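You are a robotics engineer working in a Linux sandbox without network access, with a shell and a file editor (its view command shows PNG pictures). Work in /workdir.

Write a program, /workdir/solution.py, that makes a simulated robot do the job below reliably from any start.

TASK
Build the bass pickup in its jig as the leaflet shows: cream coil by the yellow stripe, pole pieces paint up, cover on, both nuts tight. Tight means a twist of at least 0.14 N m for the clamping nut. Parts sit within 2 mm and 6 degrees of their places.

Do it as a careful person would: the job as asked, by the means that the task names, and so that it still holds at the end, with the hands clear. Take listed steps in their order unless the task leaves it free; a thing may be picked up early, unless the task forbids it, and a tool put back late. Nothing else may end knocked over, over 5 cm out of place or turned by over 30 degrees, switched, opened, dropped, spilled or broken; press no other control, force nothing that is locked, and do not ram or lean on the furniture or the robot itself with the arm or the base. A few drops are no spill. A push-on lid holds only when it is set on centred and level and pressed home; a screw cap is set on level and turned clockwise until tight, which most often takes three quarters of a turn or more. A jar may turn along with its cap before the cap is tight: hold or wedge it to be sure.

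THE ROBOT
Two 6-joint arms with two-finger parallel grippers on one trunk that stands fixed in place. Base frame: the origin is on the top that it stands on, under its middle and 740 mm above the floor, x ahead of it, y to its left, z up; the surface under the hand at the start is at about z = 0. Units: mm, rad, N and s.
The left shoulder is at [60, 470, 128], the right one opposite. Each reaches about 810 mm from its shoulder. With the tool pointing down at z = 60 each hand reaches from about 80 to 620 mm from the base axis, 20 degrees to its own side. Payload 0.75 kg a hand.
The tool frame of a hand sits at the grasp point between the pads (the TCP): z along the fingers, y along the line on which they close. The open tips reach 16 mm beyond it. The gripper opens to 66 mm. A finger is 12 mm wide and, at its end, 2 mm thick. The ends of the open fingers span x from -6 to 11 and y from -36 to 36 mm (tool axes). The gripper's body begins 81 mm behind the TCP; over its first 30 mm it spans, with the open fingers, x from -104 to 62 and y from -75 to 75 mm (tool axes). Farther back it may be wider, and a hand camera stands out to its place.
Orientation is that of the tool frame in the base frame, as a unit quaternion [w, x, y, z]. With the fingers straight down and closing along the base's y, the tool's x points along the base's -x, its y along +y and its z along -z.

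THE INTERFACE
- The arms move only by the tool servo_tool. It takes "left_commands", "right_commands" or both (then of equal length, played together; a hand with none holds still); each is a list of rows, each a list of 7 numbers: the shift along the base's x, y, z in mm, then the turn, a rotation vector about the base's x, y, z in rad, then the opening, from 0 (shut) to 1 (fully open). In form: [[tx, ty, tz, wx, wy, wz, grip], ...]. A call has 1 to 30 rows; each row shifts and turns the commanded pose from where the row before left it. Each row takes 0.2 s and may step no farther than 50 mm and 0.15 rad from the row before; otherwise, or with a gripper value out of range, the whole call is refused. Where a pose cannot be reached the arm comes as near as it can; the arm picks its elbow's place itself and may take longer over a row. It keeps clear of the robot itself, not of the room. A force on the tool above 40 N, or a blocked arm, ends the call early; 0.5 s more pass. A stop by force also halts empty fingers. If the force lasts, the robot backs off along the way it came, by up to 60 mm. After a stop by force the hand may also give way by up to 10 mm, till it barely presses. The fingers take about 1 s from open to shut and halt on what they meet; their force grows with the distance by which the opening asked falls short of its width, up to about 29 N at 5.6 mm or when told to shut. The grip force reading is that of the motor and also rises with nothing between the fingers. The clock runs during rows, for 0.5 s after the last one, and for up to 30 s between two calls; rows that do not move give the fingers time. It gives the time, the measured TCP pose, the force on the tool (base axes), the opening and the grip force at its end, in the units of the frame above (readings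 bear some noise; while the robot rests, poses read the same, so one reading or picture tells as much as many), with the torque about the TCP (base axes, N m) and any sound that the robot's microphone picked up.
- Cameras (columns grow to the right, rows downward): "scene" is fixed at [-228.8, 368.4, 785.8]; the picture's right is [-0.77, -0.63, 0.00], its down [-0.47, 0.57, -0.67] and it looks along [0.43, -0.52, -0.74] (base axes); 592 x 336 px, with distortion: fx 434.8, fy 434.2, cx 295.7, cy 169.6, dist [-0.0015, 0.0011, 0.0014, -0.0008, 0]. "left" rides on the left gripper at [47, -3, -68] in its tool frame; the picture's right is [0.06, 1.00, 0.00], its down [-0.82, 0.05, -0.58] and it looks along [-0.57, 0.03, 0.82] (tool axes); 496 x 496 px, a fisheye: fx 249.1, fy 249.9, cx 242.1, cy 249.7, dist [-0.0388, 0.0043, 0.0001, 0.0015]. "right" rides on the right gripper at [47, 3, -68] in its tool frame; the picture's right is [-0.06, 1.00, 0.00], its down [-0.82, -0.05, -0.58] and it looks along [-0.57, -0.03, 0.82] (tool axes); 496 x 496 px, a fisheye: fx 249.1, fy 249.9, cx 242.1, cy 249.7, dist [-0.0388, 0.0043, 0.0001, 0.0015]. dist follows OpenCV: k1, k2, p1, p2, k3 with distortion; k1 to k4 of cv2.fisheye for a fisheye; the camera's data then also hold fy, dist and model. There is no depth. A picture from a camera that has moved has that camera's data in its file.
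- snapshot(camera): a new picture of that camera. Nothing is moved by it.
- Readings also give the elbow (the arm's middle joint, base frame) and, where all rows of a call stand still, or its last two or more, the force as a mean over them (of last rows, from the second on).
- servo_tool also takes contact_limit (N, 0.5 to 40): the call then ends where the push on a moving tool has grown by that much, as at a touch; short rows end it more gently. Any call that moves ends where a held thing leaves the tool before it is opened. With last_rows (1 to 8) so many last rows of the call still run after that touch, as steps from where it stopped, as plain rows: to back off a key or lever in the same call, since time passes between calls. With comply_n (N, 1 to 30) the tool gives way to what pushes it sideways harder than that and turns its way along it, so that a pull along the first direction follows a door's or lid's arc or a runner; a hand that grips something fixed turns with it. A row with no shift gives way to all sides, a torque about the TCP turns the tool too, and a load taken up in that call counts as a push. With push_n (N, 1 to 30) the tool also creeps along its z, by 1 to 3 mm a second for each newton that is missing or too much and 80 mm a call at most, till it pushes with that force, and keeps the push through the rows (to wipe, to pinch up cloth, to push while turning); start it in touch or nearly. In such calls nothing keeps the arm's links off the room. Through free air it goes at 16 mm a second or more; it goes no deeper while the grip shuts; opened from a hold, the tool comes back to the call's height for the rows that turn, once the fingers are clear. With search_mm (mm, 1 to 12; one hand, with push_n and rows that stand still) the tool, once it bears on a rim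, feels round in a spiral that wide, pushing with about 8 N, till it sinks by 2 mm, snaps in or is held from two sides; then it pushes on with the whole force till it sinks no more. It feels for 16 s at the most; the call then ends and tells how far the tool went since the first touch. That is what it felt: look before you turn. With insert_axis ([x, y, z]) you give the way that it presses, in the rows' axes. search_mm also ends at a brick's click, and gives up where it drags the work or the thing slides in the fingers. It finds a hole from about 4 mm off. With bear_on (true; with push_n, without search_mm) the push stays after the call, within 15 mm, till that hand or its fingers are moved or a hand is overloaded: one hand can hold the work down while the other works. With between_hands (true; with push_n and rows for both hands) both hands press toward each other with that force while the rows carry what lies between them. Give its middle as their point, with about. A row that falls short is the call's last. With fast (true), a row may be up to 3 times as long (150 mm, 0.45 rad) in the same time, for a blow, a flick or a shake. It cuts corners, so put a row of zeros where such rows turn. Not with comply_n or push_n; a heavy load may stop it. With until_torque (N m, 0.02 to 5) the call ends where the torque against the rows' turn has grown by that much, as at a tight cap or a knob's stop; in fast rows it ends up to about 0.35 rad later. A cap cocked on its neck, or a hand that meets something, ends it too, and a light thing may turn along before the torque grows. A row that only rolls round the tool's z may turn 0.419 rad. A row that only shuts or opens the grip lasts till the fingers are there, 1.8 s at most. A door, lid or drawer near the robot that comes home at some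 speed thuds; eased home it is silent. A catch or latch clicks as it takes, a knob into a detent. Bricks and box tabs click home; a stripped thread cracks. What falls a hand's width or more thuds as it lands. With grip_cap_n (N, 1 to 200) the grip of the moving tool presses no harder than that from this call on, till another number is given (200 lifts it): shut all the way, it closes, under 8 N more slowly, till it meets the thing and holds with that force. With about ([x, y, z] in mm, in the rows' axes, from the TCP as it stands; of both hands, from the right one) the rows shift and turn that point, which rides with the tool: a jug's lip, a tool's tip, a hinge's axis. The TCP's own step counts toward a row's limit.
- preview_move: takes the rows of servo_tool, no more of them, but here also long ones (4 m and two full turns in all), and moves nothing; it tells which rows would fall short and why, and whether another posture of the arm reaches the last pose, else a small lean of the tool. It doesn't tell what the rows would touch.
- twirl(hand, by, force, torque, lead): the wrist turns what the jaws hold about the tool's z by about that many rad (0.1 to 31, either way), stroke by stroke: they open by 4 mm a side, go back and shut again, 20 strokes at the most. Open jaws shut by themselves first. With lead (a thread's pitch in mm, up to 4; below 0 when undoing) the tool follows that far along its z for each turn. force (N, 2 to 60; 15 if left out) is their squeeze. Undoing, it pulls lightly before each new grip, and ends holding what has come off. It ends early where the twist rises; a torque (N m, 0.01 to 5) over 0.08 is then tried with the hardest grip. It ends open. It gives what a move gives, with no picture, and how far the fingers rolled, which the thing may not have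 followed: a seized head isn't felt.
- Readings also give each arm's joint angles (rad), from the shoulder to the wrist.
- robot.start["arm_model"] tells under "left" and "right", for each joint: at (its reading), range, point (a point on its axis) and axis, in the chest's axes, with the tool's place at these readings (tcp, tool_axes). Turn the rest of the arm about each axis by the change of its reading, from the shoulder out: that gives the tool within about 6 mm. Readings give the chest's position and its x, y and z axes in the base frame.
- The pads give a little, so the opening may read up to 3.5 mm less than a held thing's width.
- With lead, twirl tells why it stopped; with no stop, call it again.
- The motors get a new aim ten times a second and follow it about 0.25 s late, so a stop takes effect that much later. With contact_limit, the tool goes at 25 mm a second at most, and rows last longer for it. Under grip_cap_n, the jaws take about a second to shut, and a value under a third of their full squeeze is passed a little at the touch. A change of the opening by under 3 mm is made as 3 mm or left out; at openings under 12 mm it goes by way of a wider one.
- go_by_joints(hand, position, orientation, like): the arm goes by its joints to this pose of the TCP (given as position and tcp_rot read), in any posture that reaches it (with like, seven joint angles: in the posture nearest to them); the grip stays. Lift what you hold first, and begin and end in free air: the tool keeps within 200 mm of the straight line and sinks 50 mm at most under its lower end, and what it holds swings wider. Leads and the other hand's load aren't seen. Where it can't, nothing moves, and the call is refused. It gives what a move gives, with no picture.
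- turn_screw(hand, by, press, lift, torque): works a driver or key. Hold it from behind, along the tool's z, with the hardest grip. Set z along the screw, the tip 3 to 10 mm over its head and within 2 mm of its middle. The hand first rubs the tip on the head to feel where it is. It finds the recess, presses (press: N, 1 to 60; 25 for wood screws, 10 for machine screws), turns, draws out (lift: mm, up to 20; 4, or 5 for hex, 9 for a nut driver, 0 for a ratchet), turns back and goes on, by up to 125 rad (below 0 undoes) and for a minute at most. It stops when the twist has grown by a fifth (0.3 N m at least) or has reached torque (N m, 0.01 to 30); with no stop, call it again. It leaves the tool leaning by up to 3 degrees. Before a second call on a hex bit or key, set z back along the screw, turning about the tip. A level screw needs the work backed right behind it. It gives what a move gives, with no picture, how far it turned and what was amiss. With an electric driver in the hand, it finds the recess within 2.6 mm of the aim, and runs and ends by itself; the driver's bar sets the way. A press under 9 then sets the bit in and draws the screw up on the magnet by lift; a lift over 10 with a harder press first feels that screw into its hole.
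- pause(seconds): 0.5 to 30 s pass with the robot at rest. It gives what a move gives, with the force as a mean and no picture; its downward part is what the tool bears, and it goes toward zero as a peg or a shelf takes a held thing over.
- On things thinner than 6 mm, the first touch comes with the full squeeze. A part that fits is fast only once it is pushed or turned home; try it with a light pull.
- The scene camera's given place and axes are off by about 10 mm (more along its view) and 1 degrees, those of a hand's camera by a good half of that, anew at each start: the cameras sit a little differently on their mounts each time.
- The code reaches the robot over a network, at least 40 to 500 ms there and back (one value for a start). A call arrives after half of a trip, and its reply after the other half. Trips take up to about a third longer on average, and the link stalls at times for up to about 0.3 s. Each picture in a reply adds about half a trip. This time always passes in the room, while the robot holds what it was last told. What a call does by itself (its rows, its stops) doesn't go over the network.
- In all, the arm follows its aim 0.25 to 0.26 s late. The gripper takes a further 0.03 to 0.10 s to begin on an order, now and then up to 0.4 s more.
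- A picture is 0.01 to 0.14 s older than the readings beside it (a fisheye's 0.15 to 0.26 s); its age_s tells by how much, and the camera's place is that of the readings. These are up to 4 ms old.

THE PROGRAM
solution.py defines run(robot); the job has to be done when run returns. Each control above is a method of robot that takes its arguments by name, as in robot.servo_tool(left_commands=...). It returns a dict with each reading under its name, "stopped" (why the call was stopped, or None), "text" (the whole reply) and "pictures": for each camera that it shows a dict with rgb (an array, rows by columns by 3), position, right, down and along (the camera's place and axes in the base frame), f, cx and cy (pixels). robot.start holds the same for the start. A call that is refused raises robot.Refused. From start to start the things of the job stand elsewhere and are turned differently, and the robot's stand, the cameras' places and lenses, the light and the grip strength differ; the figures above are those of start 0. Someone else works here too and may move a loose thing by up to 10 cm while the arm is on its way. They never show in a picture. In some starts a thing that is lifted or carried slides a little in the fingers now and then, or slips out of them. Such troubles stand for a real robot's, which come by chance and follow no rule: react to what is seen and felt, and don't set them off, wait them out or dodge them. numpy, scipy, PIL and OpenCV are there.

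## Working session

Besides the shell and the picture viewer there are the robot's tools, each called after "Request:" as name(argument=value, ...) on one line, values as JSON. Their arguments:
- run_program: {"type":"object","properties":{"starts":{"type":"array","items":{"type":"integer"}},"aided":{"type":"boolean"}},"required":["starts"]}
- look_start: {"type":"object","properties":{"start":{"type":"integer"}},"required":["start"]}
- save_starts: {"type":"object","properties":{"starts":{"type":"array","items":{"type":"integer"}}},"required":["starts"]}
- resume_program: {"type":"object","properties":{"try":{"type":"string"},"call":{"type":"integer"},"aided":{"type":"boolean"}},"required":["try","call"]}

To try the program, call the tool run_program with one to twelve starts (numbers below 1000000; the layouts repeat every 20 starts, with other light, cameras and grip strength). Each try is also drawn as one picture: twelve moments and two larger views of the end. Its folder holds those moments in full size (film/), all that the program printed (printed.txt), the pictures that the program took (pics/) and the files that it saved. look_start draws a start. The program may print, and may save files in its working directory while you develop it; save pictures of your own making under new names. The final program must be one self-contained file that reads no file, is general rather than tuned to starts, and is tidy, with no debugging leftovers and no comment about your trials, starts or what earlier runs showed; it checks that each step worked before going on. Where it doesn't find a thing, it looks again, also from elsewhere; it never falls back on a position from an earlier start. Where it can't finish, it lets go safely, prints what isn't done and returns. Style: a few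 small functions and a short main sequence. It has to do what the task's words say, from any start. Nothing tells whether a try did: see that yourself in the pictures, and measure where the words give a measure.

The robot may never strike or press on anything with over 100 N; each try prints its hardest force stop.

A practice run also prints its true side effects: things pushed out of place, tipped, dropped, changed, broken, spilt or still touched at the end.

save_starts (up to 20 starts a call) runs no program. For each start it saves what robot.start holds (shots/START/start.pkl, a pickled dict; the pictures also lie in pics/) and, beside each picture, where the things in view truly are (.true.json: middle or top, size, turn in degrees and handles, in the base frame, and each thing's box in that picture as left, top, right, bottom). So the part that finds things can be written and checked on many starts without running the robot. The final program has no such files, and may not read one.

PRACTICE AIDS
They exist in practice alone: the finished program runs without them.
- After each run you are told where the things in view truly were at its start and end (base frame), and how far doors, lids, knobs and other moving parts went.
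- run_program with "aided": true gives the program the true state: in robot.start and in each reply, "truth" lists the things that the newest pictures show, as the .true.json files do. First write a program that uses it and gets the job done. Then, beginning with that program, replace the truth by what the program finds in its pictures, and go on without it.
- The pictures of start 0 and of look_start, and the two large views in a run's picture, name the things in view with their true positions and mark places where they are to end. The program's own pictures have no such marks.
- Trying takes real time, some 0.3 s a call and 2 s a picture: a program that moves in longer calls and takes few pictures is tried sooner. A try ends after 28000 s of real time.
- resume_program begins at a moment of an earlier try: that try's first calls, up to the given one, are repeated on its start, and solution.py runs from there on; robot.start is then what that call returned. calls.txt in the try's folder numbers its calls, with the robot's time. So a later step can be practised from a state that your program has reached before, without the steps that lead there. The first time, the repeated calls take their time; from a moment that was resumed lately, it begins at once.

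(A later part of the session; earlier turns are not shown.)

Request:
run_program(starts=[9,10,13,17,19,0,3,21,41,5,24,25])

```text
start 9: the program ran to its end; ended at 1597 s after 951 calls; force stops 0; side effects: none; picture: runs/053_start9/film.png
truly, at the start (base frame, mm): pickup baseplate middle [133.0, 235.0, 18.0], turned -90.0 degrees; pickup coil middle [80.0, 51.0, 6.0], turned 82.0 degrees; pole piece middle [154.0, -190.0, 14.0], turned -166.0 degrees; pole piece middle [97.0, -223.0, 10.0], turned -22.0 degrees; pole piece middle [-32.0, -101.0, 10.0], turned -162.0 degrees; pole piece middle [154.0, -280.0, 14.0], turned -90.0 degrees; pickup coil middle [178.0, 349.0, 6.0], turned -5.0 degrees; pole piece middle [133.0, -104.0, 10.0], turned 35.0 degrees; pole piece middle [23.0, -165.0, 10.0], turned 82.0 degrees; pole piece middle [207.0, -146.0, 10.0], turned 40.0 degrees; pole piece middle [41.0, -216.0, 10.0], turned -20.0 degrees; pickup cover middle [304.0, 224.0, 10.0], turned 95.0 degrees; clamping nut middle [266.0, -142.0, 11.0], turned -102.0 degrees; clamping nut middle [369.0, -278.0, 11.0], turned 75.0 degrees; leaflet middle [475.0, -20.0, 133.0], turned -94.0 degrees
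truly, at the end (base frame, mm): pickup baseplate middle [164.0, 0.0, 32.0], turned -90.0 degrees; pickup coil middle [147.0, 0.0, 36.0], turned 90.0 degrees; pole piece middle [147.0, -28.0, 40.0], turned -154.0 degrees; pole piece middle [145.0, 24.0, 47.0], turned 3.0 degrees; pole piece middle [148.0, 10.0, 40.0], turned -45.0 degrees; pole piece middle [147.0, -9.0, 40.0], turned -58.0 degrees; pickup coil middle [180.0, 1.0, 36.0], turned 90.0 degrees; pole piece middle [180.0, 29.0, 40.0], turned 29.0 degrees; pole piece middle [180.0, 10.0, 40.0], turned 135.0 degrees; pole piece middle [180.0, -28.0, 40.0], turned 45.0 degrees; pole piece middle [181.0, -9.0, 40.0], turned 15.0 degrees; pickup cover middle [304.0, 224.0, 10.0], turned 95.0 degrees; clamping nut middle [266.0, -142.0, 11.0], turned -102.0 degrees; clamping nut middle [369.0, -278.0, 11.0], turned 75.0 degrees
Mishap at 'b2 red': the pole does not sit in its place
Mishap at 'b2 red': the fingers missed the pole
Mishap at 'b2 red': no red part is in sight
Mishap at 'b2 red': no red part is in sight
Mishap at 'b2 red': no red part is in sight
Mishap at 'b2 red': no red part is in sight
Mishap at 'b2 red': no red part is in sight
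Mishap at 'b2 red': no red part is in sight
Not done: b2 red, b2 cover, b2 nut, b2 nut, tighten nut, tighten nut

start 10: the program ran to its end; ended at 1748 s after 896 calls; force stops 0; side effects: none; picture: runs/053_start10/film.png
truly, at the start (base frame, mm): pickup baseplate middle [133.0, 185.0, 18.0], turned -90.0 degrees; pickup coil middle [206.0, 109.0, 6.0], turned -131.0 degrees; pole piece middle [36.0, -207.0, 10.0], turned -116.0 degrees; pole piece middle [191.0, -404.0, 10.0], turned 70.0 degrees; pole piece middle [9.0, -289.0, 10.0], turned -138.0 degrees; pickup coil middle [175.0, 325.0, 6.0], turned -117.0 degrees; pole piece middle [47.0, -270.0, 10.0], turned 28.0 degrees; pole piece middle [236.0, -296.0, 10.0], turned -121.0 degrees; pole piece middle [63.0, -62.0, 10.0], turned -147.0 degrees; pole piece middle [183.0, -289.0, 10.0], turned 154.0 degrees; pickup cover middle [348.0, 212.0, 10.0], turned 59.0 degrees; clamping nut middle [261.0, -224.0, 11.0], turned -135.0 degrees; clamping nut middle [254.0, -345.0, 11.0], turned 103.0 degrees; leaflet middle [406.0, -102.0, 133.0], turned -89.0 degrees
truly, at the end (base frame, mm): pickup baseplate middle [163.0, -49.0, 32.0], turned -90.0 degrees; pickup coil middle [147.0, -50.0, 36.0], turned -90.0 degrees; pole piece middle [147.0, -78.0, 40.0], turned -135.0 degrees; pole piece middle [147.0, -21.0, 40.0], turned 165.0 degrees; pole piece middle [147.0, -59.0, 40.0], turned 105.0 degrees; pole piece middle [147.0, -40.0, 40.0], turned -165.0 degrees; pickup coil middle [180.0, -50.0, 36.0], turned 90.0 degrees; pole piece middle [180.0, -40.0, 40.0], turned 45.0 degrees; pole piece middle [180.0, -78.0, 40.0], turned -165.0 degrees; pole piece middle [180.0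, -21.0, 40.0], turned 15.0 degrees; pole piece middle [180.0, -59.0, 40.0], turned -105.0 degrees; pickup cover middle [163.0, -51.0, 40.0], turned 90.0 degrees; clamping nut middle [163.0, 13.0, 48.0], turned 137.0 degrees; clamping nut middle [163.0, -113.0, 48.0], turned -153.0 degrees; leaflet middle [406.0, -102.0, 133.0], turned -89.0 degrees

start 13: the program ran to its end; ended at 1638 s after 897 calls; force stops 0; side effects: none; picture: runs/053_start13/film.png
truly, at the start (base frame, mm): pickup baseplate middle [183.0, 235.0, 18.0], turned -90.0 degrees; pickup coil middle [390.0, 66.0, 6.0], turned 93.0 degrees; pole piece middle [6.0, -75.0, 10.0], turned -115.0 degrees; pole piece middle [139.0, -332.0, 10.0], turned 70.0 degrees; pole piece middle [126.0, -151.0, 10.0], turned 142.0 degrees; pole piece middle [263.0, -301.0, 10.0], turned -73.0 degrees; pickup coil middle [280.0, 338.0, 6.0], turned -108.0 degrees; pole piece middle [-2.0, -248.0, 10.0], turned 15.0 degrees; pole piece middle [234.0, -422.0, 10.0], turned -104.0 degrees; pole piece middle [204.0, -190.0, 14.0], turned -90.0 degrees; pole piece middle [31.0, -183.0, 10.0], turned -94.0 degrees; pickup cover middle [358.0, 225.0, 10.0], turned -86.0 degrees; clamping nut middle [231.0, -155.0, 11.0], turned -161.0 degrees; clamping nut middle [381.0, -170.0, 11.0], turned 134.0 degrees; leaflet middle [553.0, -35.0, 133.0], turned -95.0 degrees
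truly, at the end (base frame, mm): pickup baseplate middle [213.0, 0.0, 32.0], turned -90.0 degrees; pickup coil middle [196.0, 0.0, 36.0], turned -90.0 degrees; pole piece middle [196.0, 28.0, 40.0], turned -107.0 degrees; pole piece middle [196.0, 9.0, 40.0], turned -75.0 degrees; pole piece middle [196.0, -10.0, 40.0], turned 176.0 degrees; pole piece middle [196.0, -29.0, 40.0], turned -56.0 degrees; pickup coil middle [229.0, 0.0, 36.0], turned -90.0 degrees; pole piece middle [229.0, -10.0, 40.0], turned 45.0 degrees; pole piece middle [229.0, 28.0, 40.0], turned 155.0 degrees; pole piece middle [229.0, 9.0, 40.0], turned -42.0 degrees; pole piece middle [229.0, -29.0, 40.0], turned -95.0 degrees; pickup cover middle [212.0, -1.0, 40.0], turned -90.0 degrees; clamping nut middle [213.0, -63.0, 48.0], turned -20.0 degrees; clamping nut middle [213.0, 63.0, 48.0], turned -121.0 degrees
Mishap at 'b2 cover': the cover is no longer where it was

start 17: the program ran to its end; ended at 1578 s after 814 calls; force stops 0; side effects: none; picture: runs/053_start17/film.png
truly, at the start (base frame, mm): pickup baseplate middle [233.0, 185.0, 18.0], turned -90.0 degrees; pickup coil middle [318.0, 106.0, 6.0], turned -90.0 degrees; pole piece middle [159.0, -153.0, 10.0], turned 87.0 degrees; pole piece middle [84.0, -276.0, 10.0], turned -96.0 degrees; pole piece middle [185.0, -67.0, 10.0], turned -26.0 degrees; pole piece middle [167.0, -343.0, 10.0], turned -109.0 degrees; pickup coil middle [173.0, 350.0, 6.0], turned -43.0 degrees; pole piece middle [138.0, -217.0, 10.0], turned -44.0 degrees; pole piece middle [222.0, -330.0, 14.0], turned -90.0 degrees; pole piece middle [201.0, -173.0, 10.0], turned -146.0 degrees; pole piece middle [43.0, -207.0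, 10.0], turned 61.0 degrees; pickup cover middle [411.0, 109.0, 10.0], turned 92.0 degrees; clamping nut middle [292.0, -167.0, 11.0], turned 29.0 degrees; clamping nut middle [354.0, -315.0, 11.0], turned 74.0 degrees; leaflet middle [595.0, -57.0, 133.0], turned -97.0 degrees
truly, at the end (base frame, mm): pickup baseplate middle [263.0, -49.0, 32.0], turned -90.0 degrees; pickup coil middle [246.0, -50.0, 36.0], turned -90.0 degrees; pole piece middle [246.0, -60.0, 40.0], turned 135.0 degrees; pole piece middle [246.0, -41.0, 40.0], turned -75.0 degrees; pole piece middle [246.0, -79.0, 40.0], turned -45.0 degrees; pole piece middle [247.0, -22.0, 40.0], turned 106.0 degrees; pickup coil middle [280.0, -50.0, 36.0], turned 90.0 degrees; pole piece middle [279.0, -60.0, 40.0], turned 15.0 degrees; pole piece middle [279.0, -22.0, 40.0], turned -45.0 degrees; pole piece middle [279.0, -79.0, 40.0], turned -165.0 degrees; pole piece middle [279.0, -41.0, 40.0], turned 105.0 degrees; pickup cover middle [263.0, -51.0, 40.0], turned 90.0 degrees; clamping nut middle [263.0, 13.0, 48.0], turned -164.0 degrees; clamping nut middle [263.0, -113.0, 48.0], turned -37.0 degrees

start 19: the program ran to its end; ended at 2042 s after 944 calls; force stops 0; side effects: none; picture: runs/053_start19/film.png
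truly, at the start (base frame, mm): pickup baseplate middle [283.0, 235.0, 18.0], turned -90.0 degrees; pickup coil middle [322.0, 141.0, 6.0], turned -175.0 degrees; pole piece middle [118.0, -61.0, 10.0], turned -114.0 degrees; pole piece middle [245.0, -282.0, 10.0], turned 17.0 degrees; pole piece middle [304.0, -220.0, 14.0], turned -90.0 degrees; pole piece middle [430.0, -214.0, 10.0], turned 26.0 degrees; pickup coil middle [418.0, 361.0, 6.0], turned 31.0 degrees; pole piece middle [245.0, -195.0, 10.0], turned -114.0 degrees; pole piece middle [133.0, -331.0, 10.0], turned -139.0 degrees; pole piece middle [147.0, -67.0, 10.0], turned 22.0 degrees; pole piece middle [247.0, -235.0, 10.0], turned 49.0 degrees; pickup cover middle [474.0, 260.0, 10.0], turned -17.0 degrees; clamping nut middle [407.0, -107.0, 11.0], turned -57.0 degrees; clamping nut middle [292.0, -394.0, 11.0], turned -78.0 degrees; leaflet middle [624.0, -78.0, 133.0], turned -100.0 degrees
truly, at the end (base frame, mm): pickup baseplate middle [313.0, 0.0, 32.0], turned -90.0 degrees; pickup coil middle [296.0, 0.0, 36.0], turned -90.0 degrees; pole piece middle [296.0, -10.0, 40.0], turned 136.0 degrees; pole piece middle [296.0, 28.0, 40.0], turned 132.0 degrees; pole piece middle [296.0, 9.0, 40.0], turned 164.0 degrees; pole piece middle [296.0, -29.0, 40.0], turned -65.0 degrees; pickup coil middle [329.0, 0.0, 36.0], turned 90.0 degrees; pole piece middle [329.0, -10.0, 40.0], turned 15.0 degrees; pole piece middle [329.0, 9.0, 40.0], turned 75.0 degrees; pole piece middle [329.0, -29.0, 40.0], turned -96.0 degrees; pole piece middle [329.0, 28.0, 40.0], turned 164.0 degrees; pickup cover middle [313.0, -1.0, 40.0], turned -90.0 degrees; clamping nut middle [313.0, 63.0, 48.0], turned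 -151.0 degrees; clamping nut middle [313.0, -63.0, 48.0], turned -48.0 degrees
Mishap at 'b2 nut': the nut is no longer where it was

start 0: the program ran to its end; ended at 1598 s after 846 calls; force stops 0; side effects: none; picture: runs/053_start0/film.png
truly, at the start (base frame, mm): pickup baseplate middle [233.0, 185.0, 18.0], turned -90.0 degrees; pickup coil middle [416.0, 22.0, 6.0], turned 140.0 degrees; pole piece middle [73.0, -230.0, 10.0], turned -43.0 degrees; pole piece middle [144.0, -315.0, 10.0], turned 14.0 degrees; pole piece middle [153.0, -176.0, 10.0], turned 116.0 degrees; pole piece middle [191.0, -347.0, 10.0], turned -127.0 degrees; pickup coil middle [317.0, 140.0, 6.0], turned 90.0 degrees; pole piece middle [173.0, -229.0, 10.0], turned 5.0 degrees; pole piece middle [222.0, -330.0, 14.0], turned -90.0 degrees; pole piece middle [205.0, -193.0, 10.0], turned 113.0 degrees; pole piece middle [114.0, -221.0, 10.0], turned 143.0 degrees; pickup cover middle [426.0, 152.0, 10.0], turned -117.0 degrees; clamping nut middle [379.0, -98.0, 11.0], turned -174.0 degrees; clamping nut middle [330.0, -231.0, 11.0], turned 122.0 degrees; leaflet middle [602.0, -106.0, 133.0], turned -90.0 degrees
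truly, at the end (base frame, mm): pickup baseplate middle [263.0, -50.0, 32.0], turned -90.0 degrees; pickup coil middle [247.0, -49.0, 36.0], turned 90.0 degrees; pole piece middle [247.0, -59.0, 40.0], turned 2.0 degrees; pole piece middle [247.0, -21.0, 40.0], turned -115.0 degrees; pole piece middle [247.0, -78.0, 40.0], turned 105.0 degrees; pole piece middle [247.0, -40.0, 40.0], turned -41.0 degrees; pickup coil middle [280.0, -49.0, 36.0], turned -90.0 degrees; pole piece middle [280.0, -59.0, 40.0], turned 58.0 degrees; pole piece middle [280.0, -21.0, 40.0], turned -21.0 degrees; pole piece middle [280.0, -78.0, 40.0], turned 103.0 degrees; pole piece middle [280.0, -40.0, 40.0], turned -169.0 degrees; pickup cover middle [263.0, -50.0, 40.0], turned -90.0 degrees; clamping nut middle [263.0, 13.0, 48.0], turned 124.0 degrees; clamping nut middle [263.0, -113.0, 48.0], turned 139.0 degrees

start 3: the program ran to its end; ended at 2212 s after 1013 calls; force stops 0; side effects: none; picture: runs/053_start3/film.png
truly, at the start (base frame, mm): pickup baseplate middle [83.0, 185.0, 18.0], turned -90.0 degrees; pickup coil middle [259.0, -26.0, 6.0], turned 172.0 degrees; pole piece middle [130.0, -327.0, 10.0], turned 170.0 degrees; pole piece middle [252.0, -236.0, 10.0], turned -160.0 degrees; pole piece middle [206.0, -301.0, 10.0], turned 89.0 degrees; pickup coil middle [190.0, 282.0, 6.0], turned -95.0 degrees; pole piece middle [171.0, -371.0, 10.0], turned 43.0 degrees; pole piece middle [149.0, -288.0, 10.0], turned 139.0 degrees; pickup cover middle [238.0, 104.0, 10.0], turned -96.0 degrees; clamping nut middle [183.0, -215.0, 11.0], turned -65.0 degrees; clamping nut middle [295.0, -272.0, 11.0], turned -86.0 degrees; leaflet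 middle [437.0, -117.0, 133.0], turned -89.0 degrees
truly, at the end (base frame, mm): pickup baseplate middle [113.0, -50.0, 32.0], turned -90.0 degrees; pickup coil middle [97.0, -50.0, 36.0], turned -90.0 degrees; pole piece middle [97.0, -60.0, 40.0], turned -104.0 degrees; pole piece middle [97.0, -22.0, 40.0], turned 135.0 degrees; pole piece middle [97.0, -79.0, 40.0], turned -105.0 degrees; pole piece middle [96.0, -41.0, 40.0], turned 135.0 degrees; pickup coil middle [129.0, -50.0, 36.0], turned -90.0 degrees; pole piece middle [129.0, -22.0, 40.0], turned -45.0 degrees; pole piece middle [130.0, -60.0, 40.0], turned 75.0 degrees; pole piece middle [129.0, -79.0, 40.0], turned 165.0 degrees; pole piece middle [129.0, -41.0, 40.0], turned -135.0 degrees; pickup cover middle [114.0, -51.0, 40.0], turned -90.0 degrees; clamping nut middle [113.0, -113.0, 48.0], turned -158.0 degrees; clamping nut middle [113.0, 13.0, 48.0], turned 32.0 degrees; leaflet middle [437.0, -117.0, 133.0], turned -89.0 degrees
Mishap at 'b2 blue': no blue part is in sight

start 21: the program ran to its end; ended at 2216 s after 996 calls; force stops 0; side effects: none; picture: runs/053_start21/film.png
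truly, at the start (base frame, mm): pickup baseplate middle [233.0, 185.0, 18.0], turned -90.0 degrees; pickup coil middle [315.0, 151.0, 6.0], turned 119.0 degrees; pole piece middle [125.0, -104.0, 10.0], turned -19.0 degrees; pole piece middle [76.0, -249.0, 10.0], turned 90.0 degrees; pole piece middle [109.0, -248.0, 10.0], turned 130.0 degrees; pole piece middle [254.0, -330.0, 14.0], turned -90.0 degrees; pickup coil middle [252.0, 338.0, 6.0], turned 152.0 degrees; pole piece middle [82.0, -173.0, 10.0], turned 87.0 degrees; pole piece middle [222.0, -330.0, 14.0], turned -90.0 degrees; pole piece middle [416.0, -167.0, 10.0], turned -14.0 degrees; pole piece middle [172.0, -212.0, 10.0], turned 78.0 degrees; pickup cover middle [402.0, 151.0, 10.0], turned -81.0 degrees; clamping nut middle [381.0, -65.0, 11.0], turned 66.0 degrees; clamping nut middle [314.0, -234.0, 11.0], turned -64.0 degrees; leaflet middle [590.0, 4.0, 133.0], turned -97.0 degrees
truly, at the end (base frame, mm): pickup baseplate middle [263.0, -50.0, 32.0], turned 90.0 degrees; pickup coil middle [247.0, -50.0, 36.0], turned -90.0 degrees; pole piece middle [247.0, -60.0, 40.0], turned 25.0 degrees; pole piece middle [247.0, -22.0, 40.0], turned 109.0 degrees; pole piece middle [247.0, -79.0, 40.0], turned 110.0 degrees; pole piece middle [247.0, -41.0, 40.0], turned -14.0 degrees; pickup coil middle [280.0, -50.0, 36.0], turned -90.0 degrees; pole piece middle [280.0, -60.0, 40.0], turned 132.0 degrees; pole piece middle [280.0, -22.0, 40.0], turned -34.0 degrees; pole piece middle [280.0, -41.0, 40.0], turned -15.0 degrees; pole piece middle [280.0, -79.0, 40.0], turned 72.0 degrees; pickup cover middle [263.0, -51.0, 40.0], turned -90.0 degrees; clamping nut middle [263.0, -113.0,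 48.0], turned -61.0 degrees; clamping nut middle [263.0, 13.0, 48.0], turned 64.0 degrees
Mishap at 'b2 nut': the nut would not go into its seat

start 41: the program ran to its end; ended at 1679 s after 928 calls; force stops 0; side effects: none; picture: runs/053_start41/film.png
truly, at the start (base frame, mm): pickup baseplate middle [233.0, 185.0, 18.0], turned -90.0 degrees; pickup coil middle [315.0, 151.0, 6.0], turned 119.0 degrees; pole piece middle [125.0, -104.0, 10.0], turned -19.0 degrees; pole piece middle [76.0, -249.0, 10.0], turned 90.0 degrees; pole piece middle [109.0, -248.0, 10.0], turned 130.0 degrees; pole piece middle [254.0, -330.0, 14.0], turned -90.0 degrees; pickup coil middle [252.0, 338.0, 6.0], turned 152.0 degrees; pole piece middle [82.0, -173.0, 10.0], turned 87.0 degrees; pole piece middle [222.0, -330.0, 14.0], turned -90.0 degrees; pole piece middle [416.0, -167.0, 10.0], turned -14.0 degrees; pole piece middle [172.0, -212.0, 10.0], turned 78.0 degrees; pickup cover middle [402.0, 151.0, 10.0], turned -81.0 degrees; clamping nut middle [381.0, -65.0, 11.0], turned 66.0 degrees; clamping nut middle [314.0, -234.0, 11.0], turned -64.0 degrees; leaflet middle [590.0, 4.0, 133.0], turned -97.0 degrees
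truly, at the end (base frame, mm): pickup baseplate middle [262.0, -50.0, 32.0], turned 90.0 degrees; pickup coil middle [246.0, -50.0, 36.0], turned -90.0 degrees; pole piece middle [246.0, -60.0, 40.0], turned 18.0 degrees; pole piece middle [246.0, -22.0, 40.0], turned 117.0 degrees; pole piece middle [246.0, -79.0, 40.0], turned 117.0 degrees; pole piece middle [246.0, -41.0, 40.0], turned -15.0 degrees; pickup coil middle [279.0, -50.0, 36.0], turned -90.0 degrees; pole piece middle [279.0, -60.0, 40.0], turned 125.0 degrees; pole piece middle [279.0, -22.0, 40.0], turned -31.0 degrees; pole piece middle [279.0, -41.0, 40.0], turned -15.0 degrees; pole piece middle [279.0, -79.0, 40.0], turned 67.0 degrees; pickup cover middle [262.0, -51.0, 40.0], turned -90.0 degrees; clamping nut middle [263.0, -113.0, 48.0], turned -51.0 degrees; clamping nut middle [263.0, 13.0, 48.0], turned -29.0 degrees

start 5: the program ran to its end; ended at 1881 s after 920 calls; force stops 0; side effects: none; picture: runs/053_start5/film.png
truly, at the start (base frame, mm): pickup baseplate middle [133.0, 185.0, 18.0], turned -90.0 degrees; pickup coil middle [205.0, 159.0, 6.0], turned -94.0 degrees; pole piece middle [17.0, -177.0, 10.0], turned -53.0 degrees; pole piece middle [122.0, -300.0, 14.0], turned -90.0 degrees; pole piece middle [143.0, -191.0, 10.0], turned 70.0 degrees; pole piece middle [-31.0, -200.0, 10.0], turned -80.0 degrees; pickup coil middle [149.0, 324.0, 6.0], turned -25.0 degrees; pole piece middle [43.0, -129.0, 10.0], turned 0.0 degrees; pole piece middle [61.0, -239.0, 10.0], turned 71.0 degrees; pole piece middle [43.0, -93.0, 10.0], turned 171.0 degrees; pole piece middle [203.0, -241.0, 10.0], turned 143.0 degrees; pickup cover middle [323.0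, 186.0, 10.0], turned -121.0 degrees; clamping nut middle [233.0, -141.0, 11.0], turned 89.0 degrees; clamping nut middle [219.0, -199.0, 11.0], turned 130.0 degrees; leaflet middle [421.0, -170.0, 133.0], turned -81.0 degrees
truly, at the end (base frame, mm): pickup baseplate middle [163.0, -50.0, 32.0], turned -90.0 degrees; pickup coil middle [146.0, -50.0, 36.0], turned -90.0 degrees; pole piece middle [146.0, -41.0, 40.0], turned 12.0 degrees; pole piece middle [146.0, -22.0, 40.0], turned -75.0 degrees; pole piece middle [146.0, -79.0, 40.0], turned 75.0 degrees; pole piece middle [146.0, -60.0, 40.0], turned -72.0 degrees; pickup coil middle [179.0, -50.0, 36.0], turned 90.0 degrees; pole piece middle [179.0, -41.0, 40.0], turned 75.0 degrees; pole piece middle [179.0, -60.0, 40.0], turned 105.0 degrees; pole piece middle [179.0, -22.0, 40.0], turned -15.0 degrees; pole piece middle [179.0, -79.0, 40.0], turned 165.0 degrees; pickup cover middle [163.0, -51.0, 40.0], turned -90.0 degrees; clamping nut middle [163.0, -113.0, 48.0], turned -80.0 degrees; clamping nut middle [163.0, 13.0, 48.0], turned -149.0 degrees; leaflet middle [421.0, -170.0, 133.0], turned -81.0 degrees

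start 24: the program ran to its end; ended at 2003 s after 996 calls; force stops 0; side effects: none; picture: runs/053_start24/film.png
truly, at the start (base frame, mm): pickup baseplate middle [283.0, 235.0, 18.0], turned -90.0 degrees; pickup coil middle [353.0, 139.0, 6.0], turned 3.0 degrees; pole piece middle [173.0, -217.0, 10.0], turned 56.0 degrees; pole piece middle [161.0, -257.0, 10.0], turned -20.0 degrees; pole piece middle [245.0, -256.0, 10.0], turned 78.0 degrees; pole piece middle [304.0, -280.0, 14.0], turned -90.0 degrees; pickup coil middle [374.0, 355.0, 6.0], turned -120.0 degrees; pole piece middle [327.0, -144.0, 10.0], turned -153.0 degrees; pole piece middle [187.0, -182.0, 10.0], turned -105.0 degrees; pole piece middle [213.0, -101.0, 10.0], turned -8.0 degrees; pole piece middle [304.0, -250.0, 14.0], turned -90.0 degrees; pickup cover middle [476.0, 210.0, 10.0], turned -97.0 degrees; clamping nut middle [467.0, -148.0, 11.0], turned -49.0 degrees; clamping nut middle [392.0, -337.0, 11.0], turned -81.0 degrees; leaflet middle [633.0, -102.0, 133.0], turned -97.0 degrees
truly, at the end (base frame, mm): pickup baseplate middle [313.0, 0.0, 32.0], turned 90.0 degrees; pickup coil middle [296.0, 0.0, 36.0], turned 90.0 degrees; pole piece middle [296.0, -10.0, 40.0], turned -75.0 degrees; pole piece middle [296.0, -29.0, 40.0], turned -62.0 degrees; pole piece middle [296.0, 28.0, 40.0], turned -15.0 degrees; pole piece middle [296.0, 9.0, 40.0], turned 167.0 degrees; pickup coil middle [329.0, 0.0, 36.0], turned 90.0 degrees; pole piece middle [329.0, -29.0, 40.0], turned 119.0 degrees; pole piece middle [329.0, -10.0, 40.0], turned 131.0 degrees; pole piece middle [329.0, 9.0, 40.0], turned -125.0 degrees; pole piece middle [329.0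, 28.0, 40.0], turned 161.0 degrees; pickup cover middle [313.0, -1.0, 40.0], turned -90.0 degrees; clamping nut middle [313.0, 63.0, 48.0], turned 151.0 degrees; clamping nut middle [313.0, -63.0, 48.0], turned -82.0 degrees
  [95] row 6 (left hand): the held thing left the tool; the commanded pose i
Mishap at 'b2 plate': the arm met something on its way
Mishap at 'b2 plate': the fingers missed the plate
  [282] row 5 (left hand): the held thing left the tool; the commanded pose i
Mishap at 'b2 black': the arm met something on its way

start 25: the program ran to its end; ended at 1604 s after 859 calls; force stops 0; side effects: none; picture: runs/053_start25/film.png
truly, at the start (base frame, mm): pickup baseplate middle [133.0, 185.0, 18.0], turned -90.0 degrees; pickup coil middle [205.0, 159.0, 6.0], turned -94.0 degrees; pole piece middle [17.0, -177.0, 10.0], turned -53.0 degrees; pole piece middle [143.0, -191.0, 10.0], turned 70.0 degrees; pole piece middle [-31.0, -200.0, 10.0], turned -80.0 degrees; pickup coil middle [149.0, 324.0, 6.0], turned -25.0 degrees; pole piece middle [43.0, -129.0, 10.0], turned 0.0 degrees; pole piece middle [61.0, -239.0, 10.0], turned 71.0 degrees; pole piece middle [203.0, -241.0, 10.0], turned 143.0 degrees; pickup cover middle [323.0, 186.0, 10.0], turned -121.0 degrees; clamping nut middle [233.0, -141.0, 11.0], turned 89.0 degrees; clamping nut middle [219.0, -199.0, 11.0], turned 130.0 degrees; leaflet middle [421.0, -170.0, 133.0], turned -81.0 degrees
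truly, at the end (base frame, mm): pickup baseplate middle [162.0, -49.0, 32.0], turned -90.0 degrees; pickup coil middle [146.0, -50.0, 36.0], turned -90.0 degrees; pole piece middle [146.0, -60.0, 40.0], turned -15.0 degrees; pole piece middle [146.0, -22.0, 40.0], turned -45.0 degrees; pole piece middle [146.0, -79.0, 40.0], turned 75.0 degrees; pole piece middle [146.0, -41.0, 40.0], turned -75.0 degrees; pickup coil middle [179.0, -50.0, 36.0], turned 90.0 degrees; pole piece middle [179.0, -41.0, 40.0], turned 75.0 degrees; pole piece middle [179.0, -60.0, 40.0], turned 105.0 degrees; pole piece middle [178.0, -22.0, 40.0], turned -15.0 degrees; pole piece middle [178.0, -79.0, 40.0], turned 163.0 degrees; pickup cover middle [163.0, -51.0, 40.0], turned -90.0 degrees; clamping nut middle [163.0, -113.0, 48.0], turned -81.0 degrees; clamping nut middle [163.0, 13.0, 48.0], turned -166.0 degrees; leaflet middle [421.0, -170.0, 133.0], turned -81.0 degrees
```

```bash
cd /workdir && grep -n "TROUBLE" runs/053_start9/log.txt | head; awk '/FETCH red/{n++} n>=4' runs/053_start9/log.txt | head -90 | cut -c1-220
```

```text
486:TROUBLE the pole does not sit in its place
617:TROUBLE the fingers missed the pole
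707:TROUBLE no red part is in sight
777:TROUBLE no red part is in sight
1075:TROUBLE no red part is in sight
1233:TROUBLE no red part is in sight
1439:TROUBLE no red part is in sight
1577:TROUBLE no red part is in sight
FETCH red right 10.1 [  89.85 -222.65    9.97] [0. 0. 1.] to [139.72  27.74  30.  ] lean 10
[77] track red 0.88 73 [-0.8 -2.5  0.1 -0.  -0.   0. ]
   filled 0.87
[78] track red 0.84 71 [-0.2 -0.5  0.2 -0.  -0.   0. ]
   filled 0.91
[79] load red 0.54 46 [-0.2  0.  -0.  -0.  -0.  -0. ]
jig  0.78 101 [ 0.2 -0.6  1.2  0.  -0.1 -0.2]
base cream 0.88 69 [-0.1  0.4 -0.  -0.   0.   0.3]
[80] load red 0.48 41 [-0.1  0.  -0.  -0.  -0.   0. ]
jig  0.81 103 [ 0.1 -0.7  0.8  0.  -0.1 -0.1]
base cream 0.94 64 [-0.1  0.3 -0.   0.   0.   0.2]
  lined up 5 [ 0.32 -0.03] 2.85
  dip [ 0.36 -0.13  0.32] [-0.7 -1.8  8.7]
  stir 1.5 [ 0.4  -0.06  0.15] [-2.3 -5.5  6.3]
  stir 2.2 [ 1.04 -1.27 -1.77] [0.1 0.1 6.1]
  stir 2.9 [ 0.94 -1.35 -2.55] [-2.1 -6.6  3.9]
  lower 4.0 [0.38 0.92 7.1 ]
  lower -1.5 [ 0.56 -0.17  2.06]
[81] seated red 0.53 21 [-0.1  0.1  0.8 -0.  -0.  -0. ]
   off [0.07 0.07 0.82] jig 0.78 105 0.48
[82] seated red 0.33 12 [-0.1 -0.1 -1.2  0.  -0.   0. ]
   off [0.09 0.11 1.19] jig 0.98 177 0.26
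[83] seated red 0.33 13 [-0.7  0.5  0.9 -0.  -0.  -0. ]
   off [0.68 0.55 0.86] jig 0.96 194 0.32
[84] seated red 0.37 14 [ 0.1  0.   0.4 -0.   0.  -0. ]
   off [0.14 0.02 0.44] jig 0.76 130 0.23
TROUBLE the pole does not sit in its place
checkpoint t434 call 434
[85] [86] [87] [88] STOCK cover[298,222,10] nut~[260,-143,11] nut~[364,-275,11]
[89] [90] [91] [92] [93] [94] [95] [96] [97] [98] [99] [100] [101] [102]    flat cover cover 1.12 0.99 [298.23 222.17   0.  ] [[  1.    -0.09   0.   298.23]
 [  0.09   1.     0.   222.17]
 [  0.     0.     1.     0.  ]
 [  0.     0.     0.     1.  ]]
   round red 0 0 0.55 0.67 [[  1.    -0.    -0.   139.5 ]
 [  0.     1.     0.    18.36]
 [  0.    -0.     1.    30.01]
 [  0.     0.     0.     1.  ]]
   round red 0.12 0.12 0.59 0.68 [[ -0.    -1.    -0.03 139.82]
 [  0.    -0.03   1.     3.67]
 [ -1.     0.     0.    46.56]
 [  0.     0.     0.     1.  ]]
   round red 0.12 0.12 0.58 0.64 [[ -0.     1.    -0.   139.44]
 [ -0.    -0.    -1.    33.52]
 [ -1.    -0.     0.    46.55]
 [  0.     0.     0.     1.  ]]
   round red 0.12 0.12 0.6 0.62 [[  0.     1.     0.02 139.24]
 [ -0.     0.02  -1.    33.5 ]
 [ -1.    -0.     0.    46.55]
 [  0.     0.     0.     1.  ]]
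   round red 0.12 0.12 0.59 0.68 [[  0.    -1.     0.   139.45]
 [  0.     0.     1.     3.77]
 [ -1.    -0.     0.    46.56]
 [  0.     0.     0.     1.  ]]
   round red 0.0 0.0 0.34 0.54 [[  0.    -0.31   0.95 612.37]
 [  0.     0.95   0.31 137.14]
 [ -1.     0.     0.     4.62]
 [  0.     0.     0.     1.  ]]
   round red 0.0 0.0 0.32 0.57 [[ -0.     0.37  -0.93 640.29]
 [ -0.    -0.93  -0.37 147.3 ]
 [ -1.    -0.     0.     4.61]
 [  0.     0.     0.     1.  ]]
   round red 0.0 0.0 0.32 0.49 [[  0.     0.02   1.   611.68]
 [ -0.     1.    -0.02 142.36]
 [ -1.     0.     0.     4.62]
 [  0.     0.     0.     1.  ]]
   round red 0.0 0.0 0.34 0.53 [[ -0.     0.11  -0.99 640.92]
 [ -0.    -0.99  -0.11 142.79]
 [ -1.    -0.     0.     4.61]
 [  0.     0.     0.     1.  ]]
   round red 0.0 0.0 0.3 0.67 [[  1.     0.    -0.   605.53]
 [  0.     1.     0.   138.82]
 [  0.    -0.     1.    -0.06]
 [  0.     0.     0.     1.  ]]
   round red 0.0 0.0 0.32 0.56 [[ -0.     0.12  -0.99 651.55]
 [ -0.    -0.99  -0.12 164.  ]
 [ -1.    -0.     0.     4.63]
 [  0.     0.     0.     1.  ]]
   round red 0.0 0.0 0.34 0.52 [[  0.    -0.31   0.95 622.51]
 [  0.     0.95   0.31 158.74]
 [ -1.    -0.     0.     4.63]
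 [  0.     0.     0.     1.  ]]
   round red 0.0 0.0 0.32 0.58 [[ -0.     0.27  -0.96 651.25]
 [ -0.    -0.96  -0.27 166.76]
 [ -1.     0.     0.     4.63]
 [  0.     0.     0.     1.  ]]
   round red 0.0 0.0 0.32 0.58 [[  0.     0.01   1.   622.25]
 [  0.     1.    -0.01 162.74]
 [ -1.     0.     0.     4.64]
 [  0.     0.     0.     1.  ]]
   round nut 0.0 0.0 0.85 0.53 [[   0.     -0.97    0.23  254.43]
```

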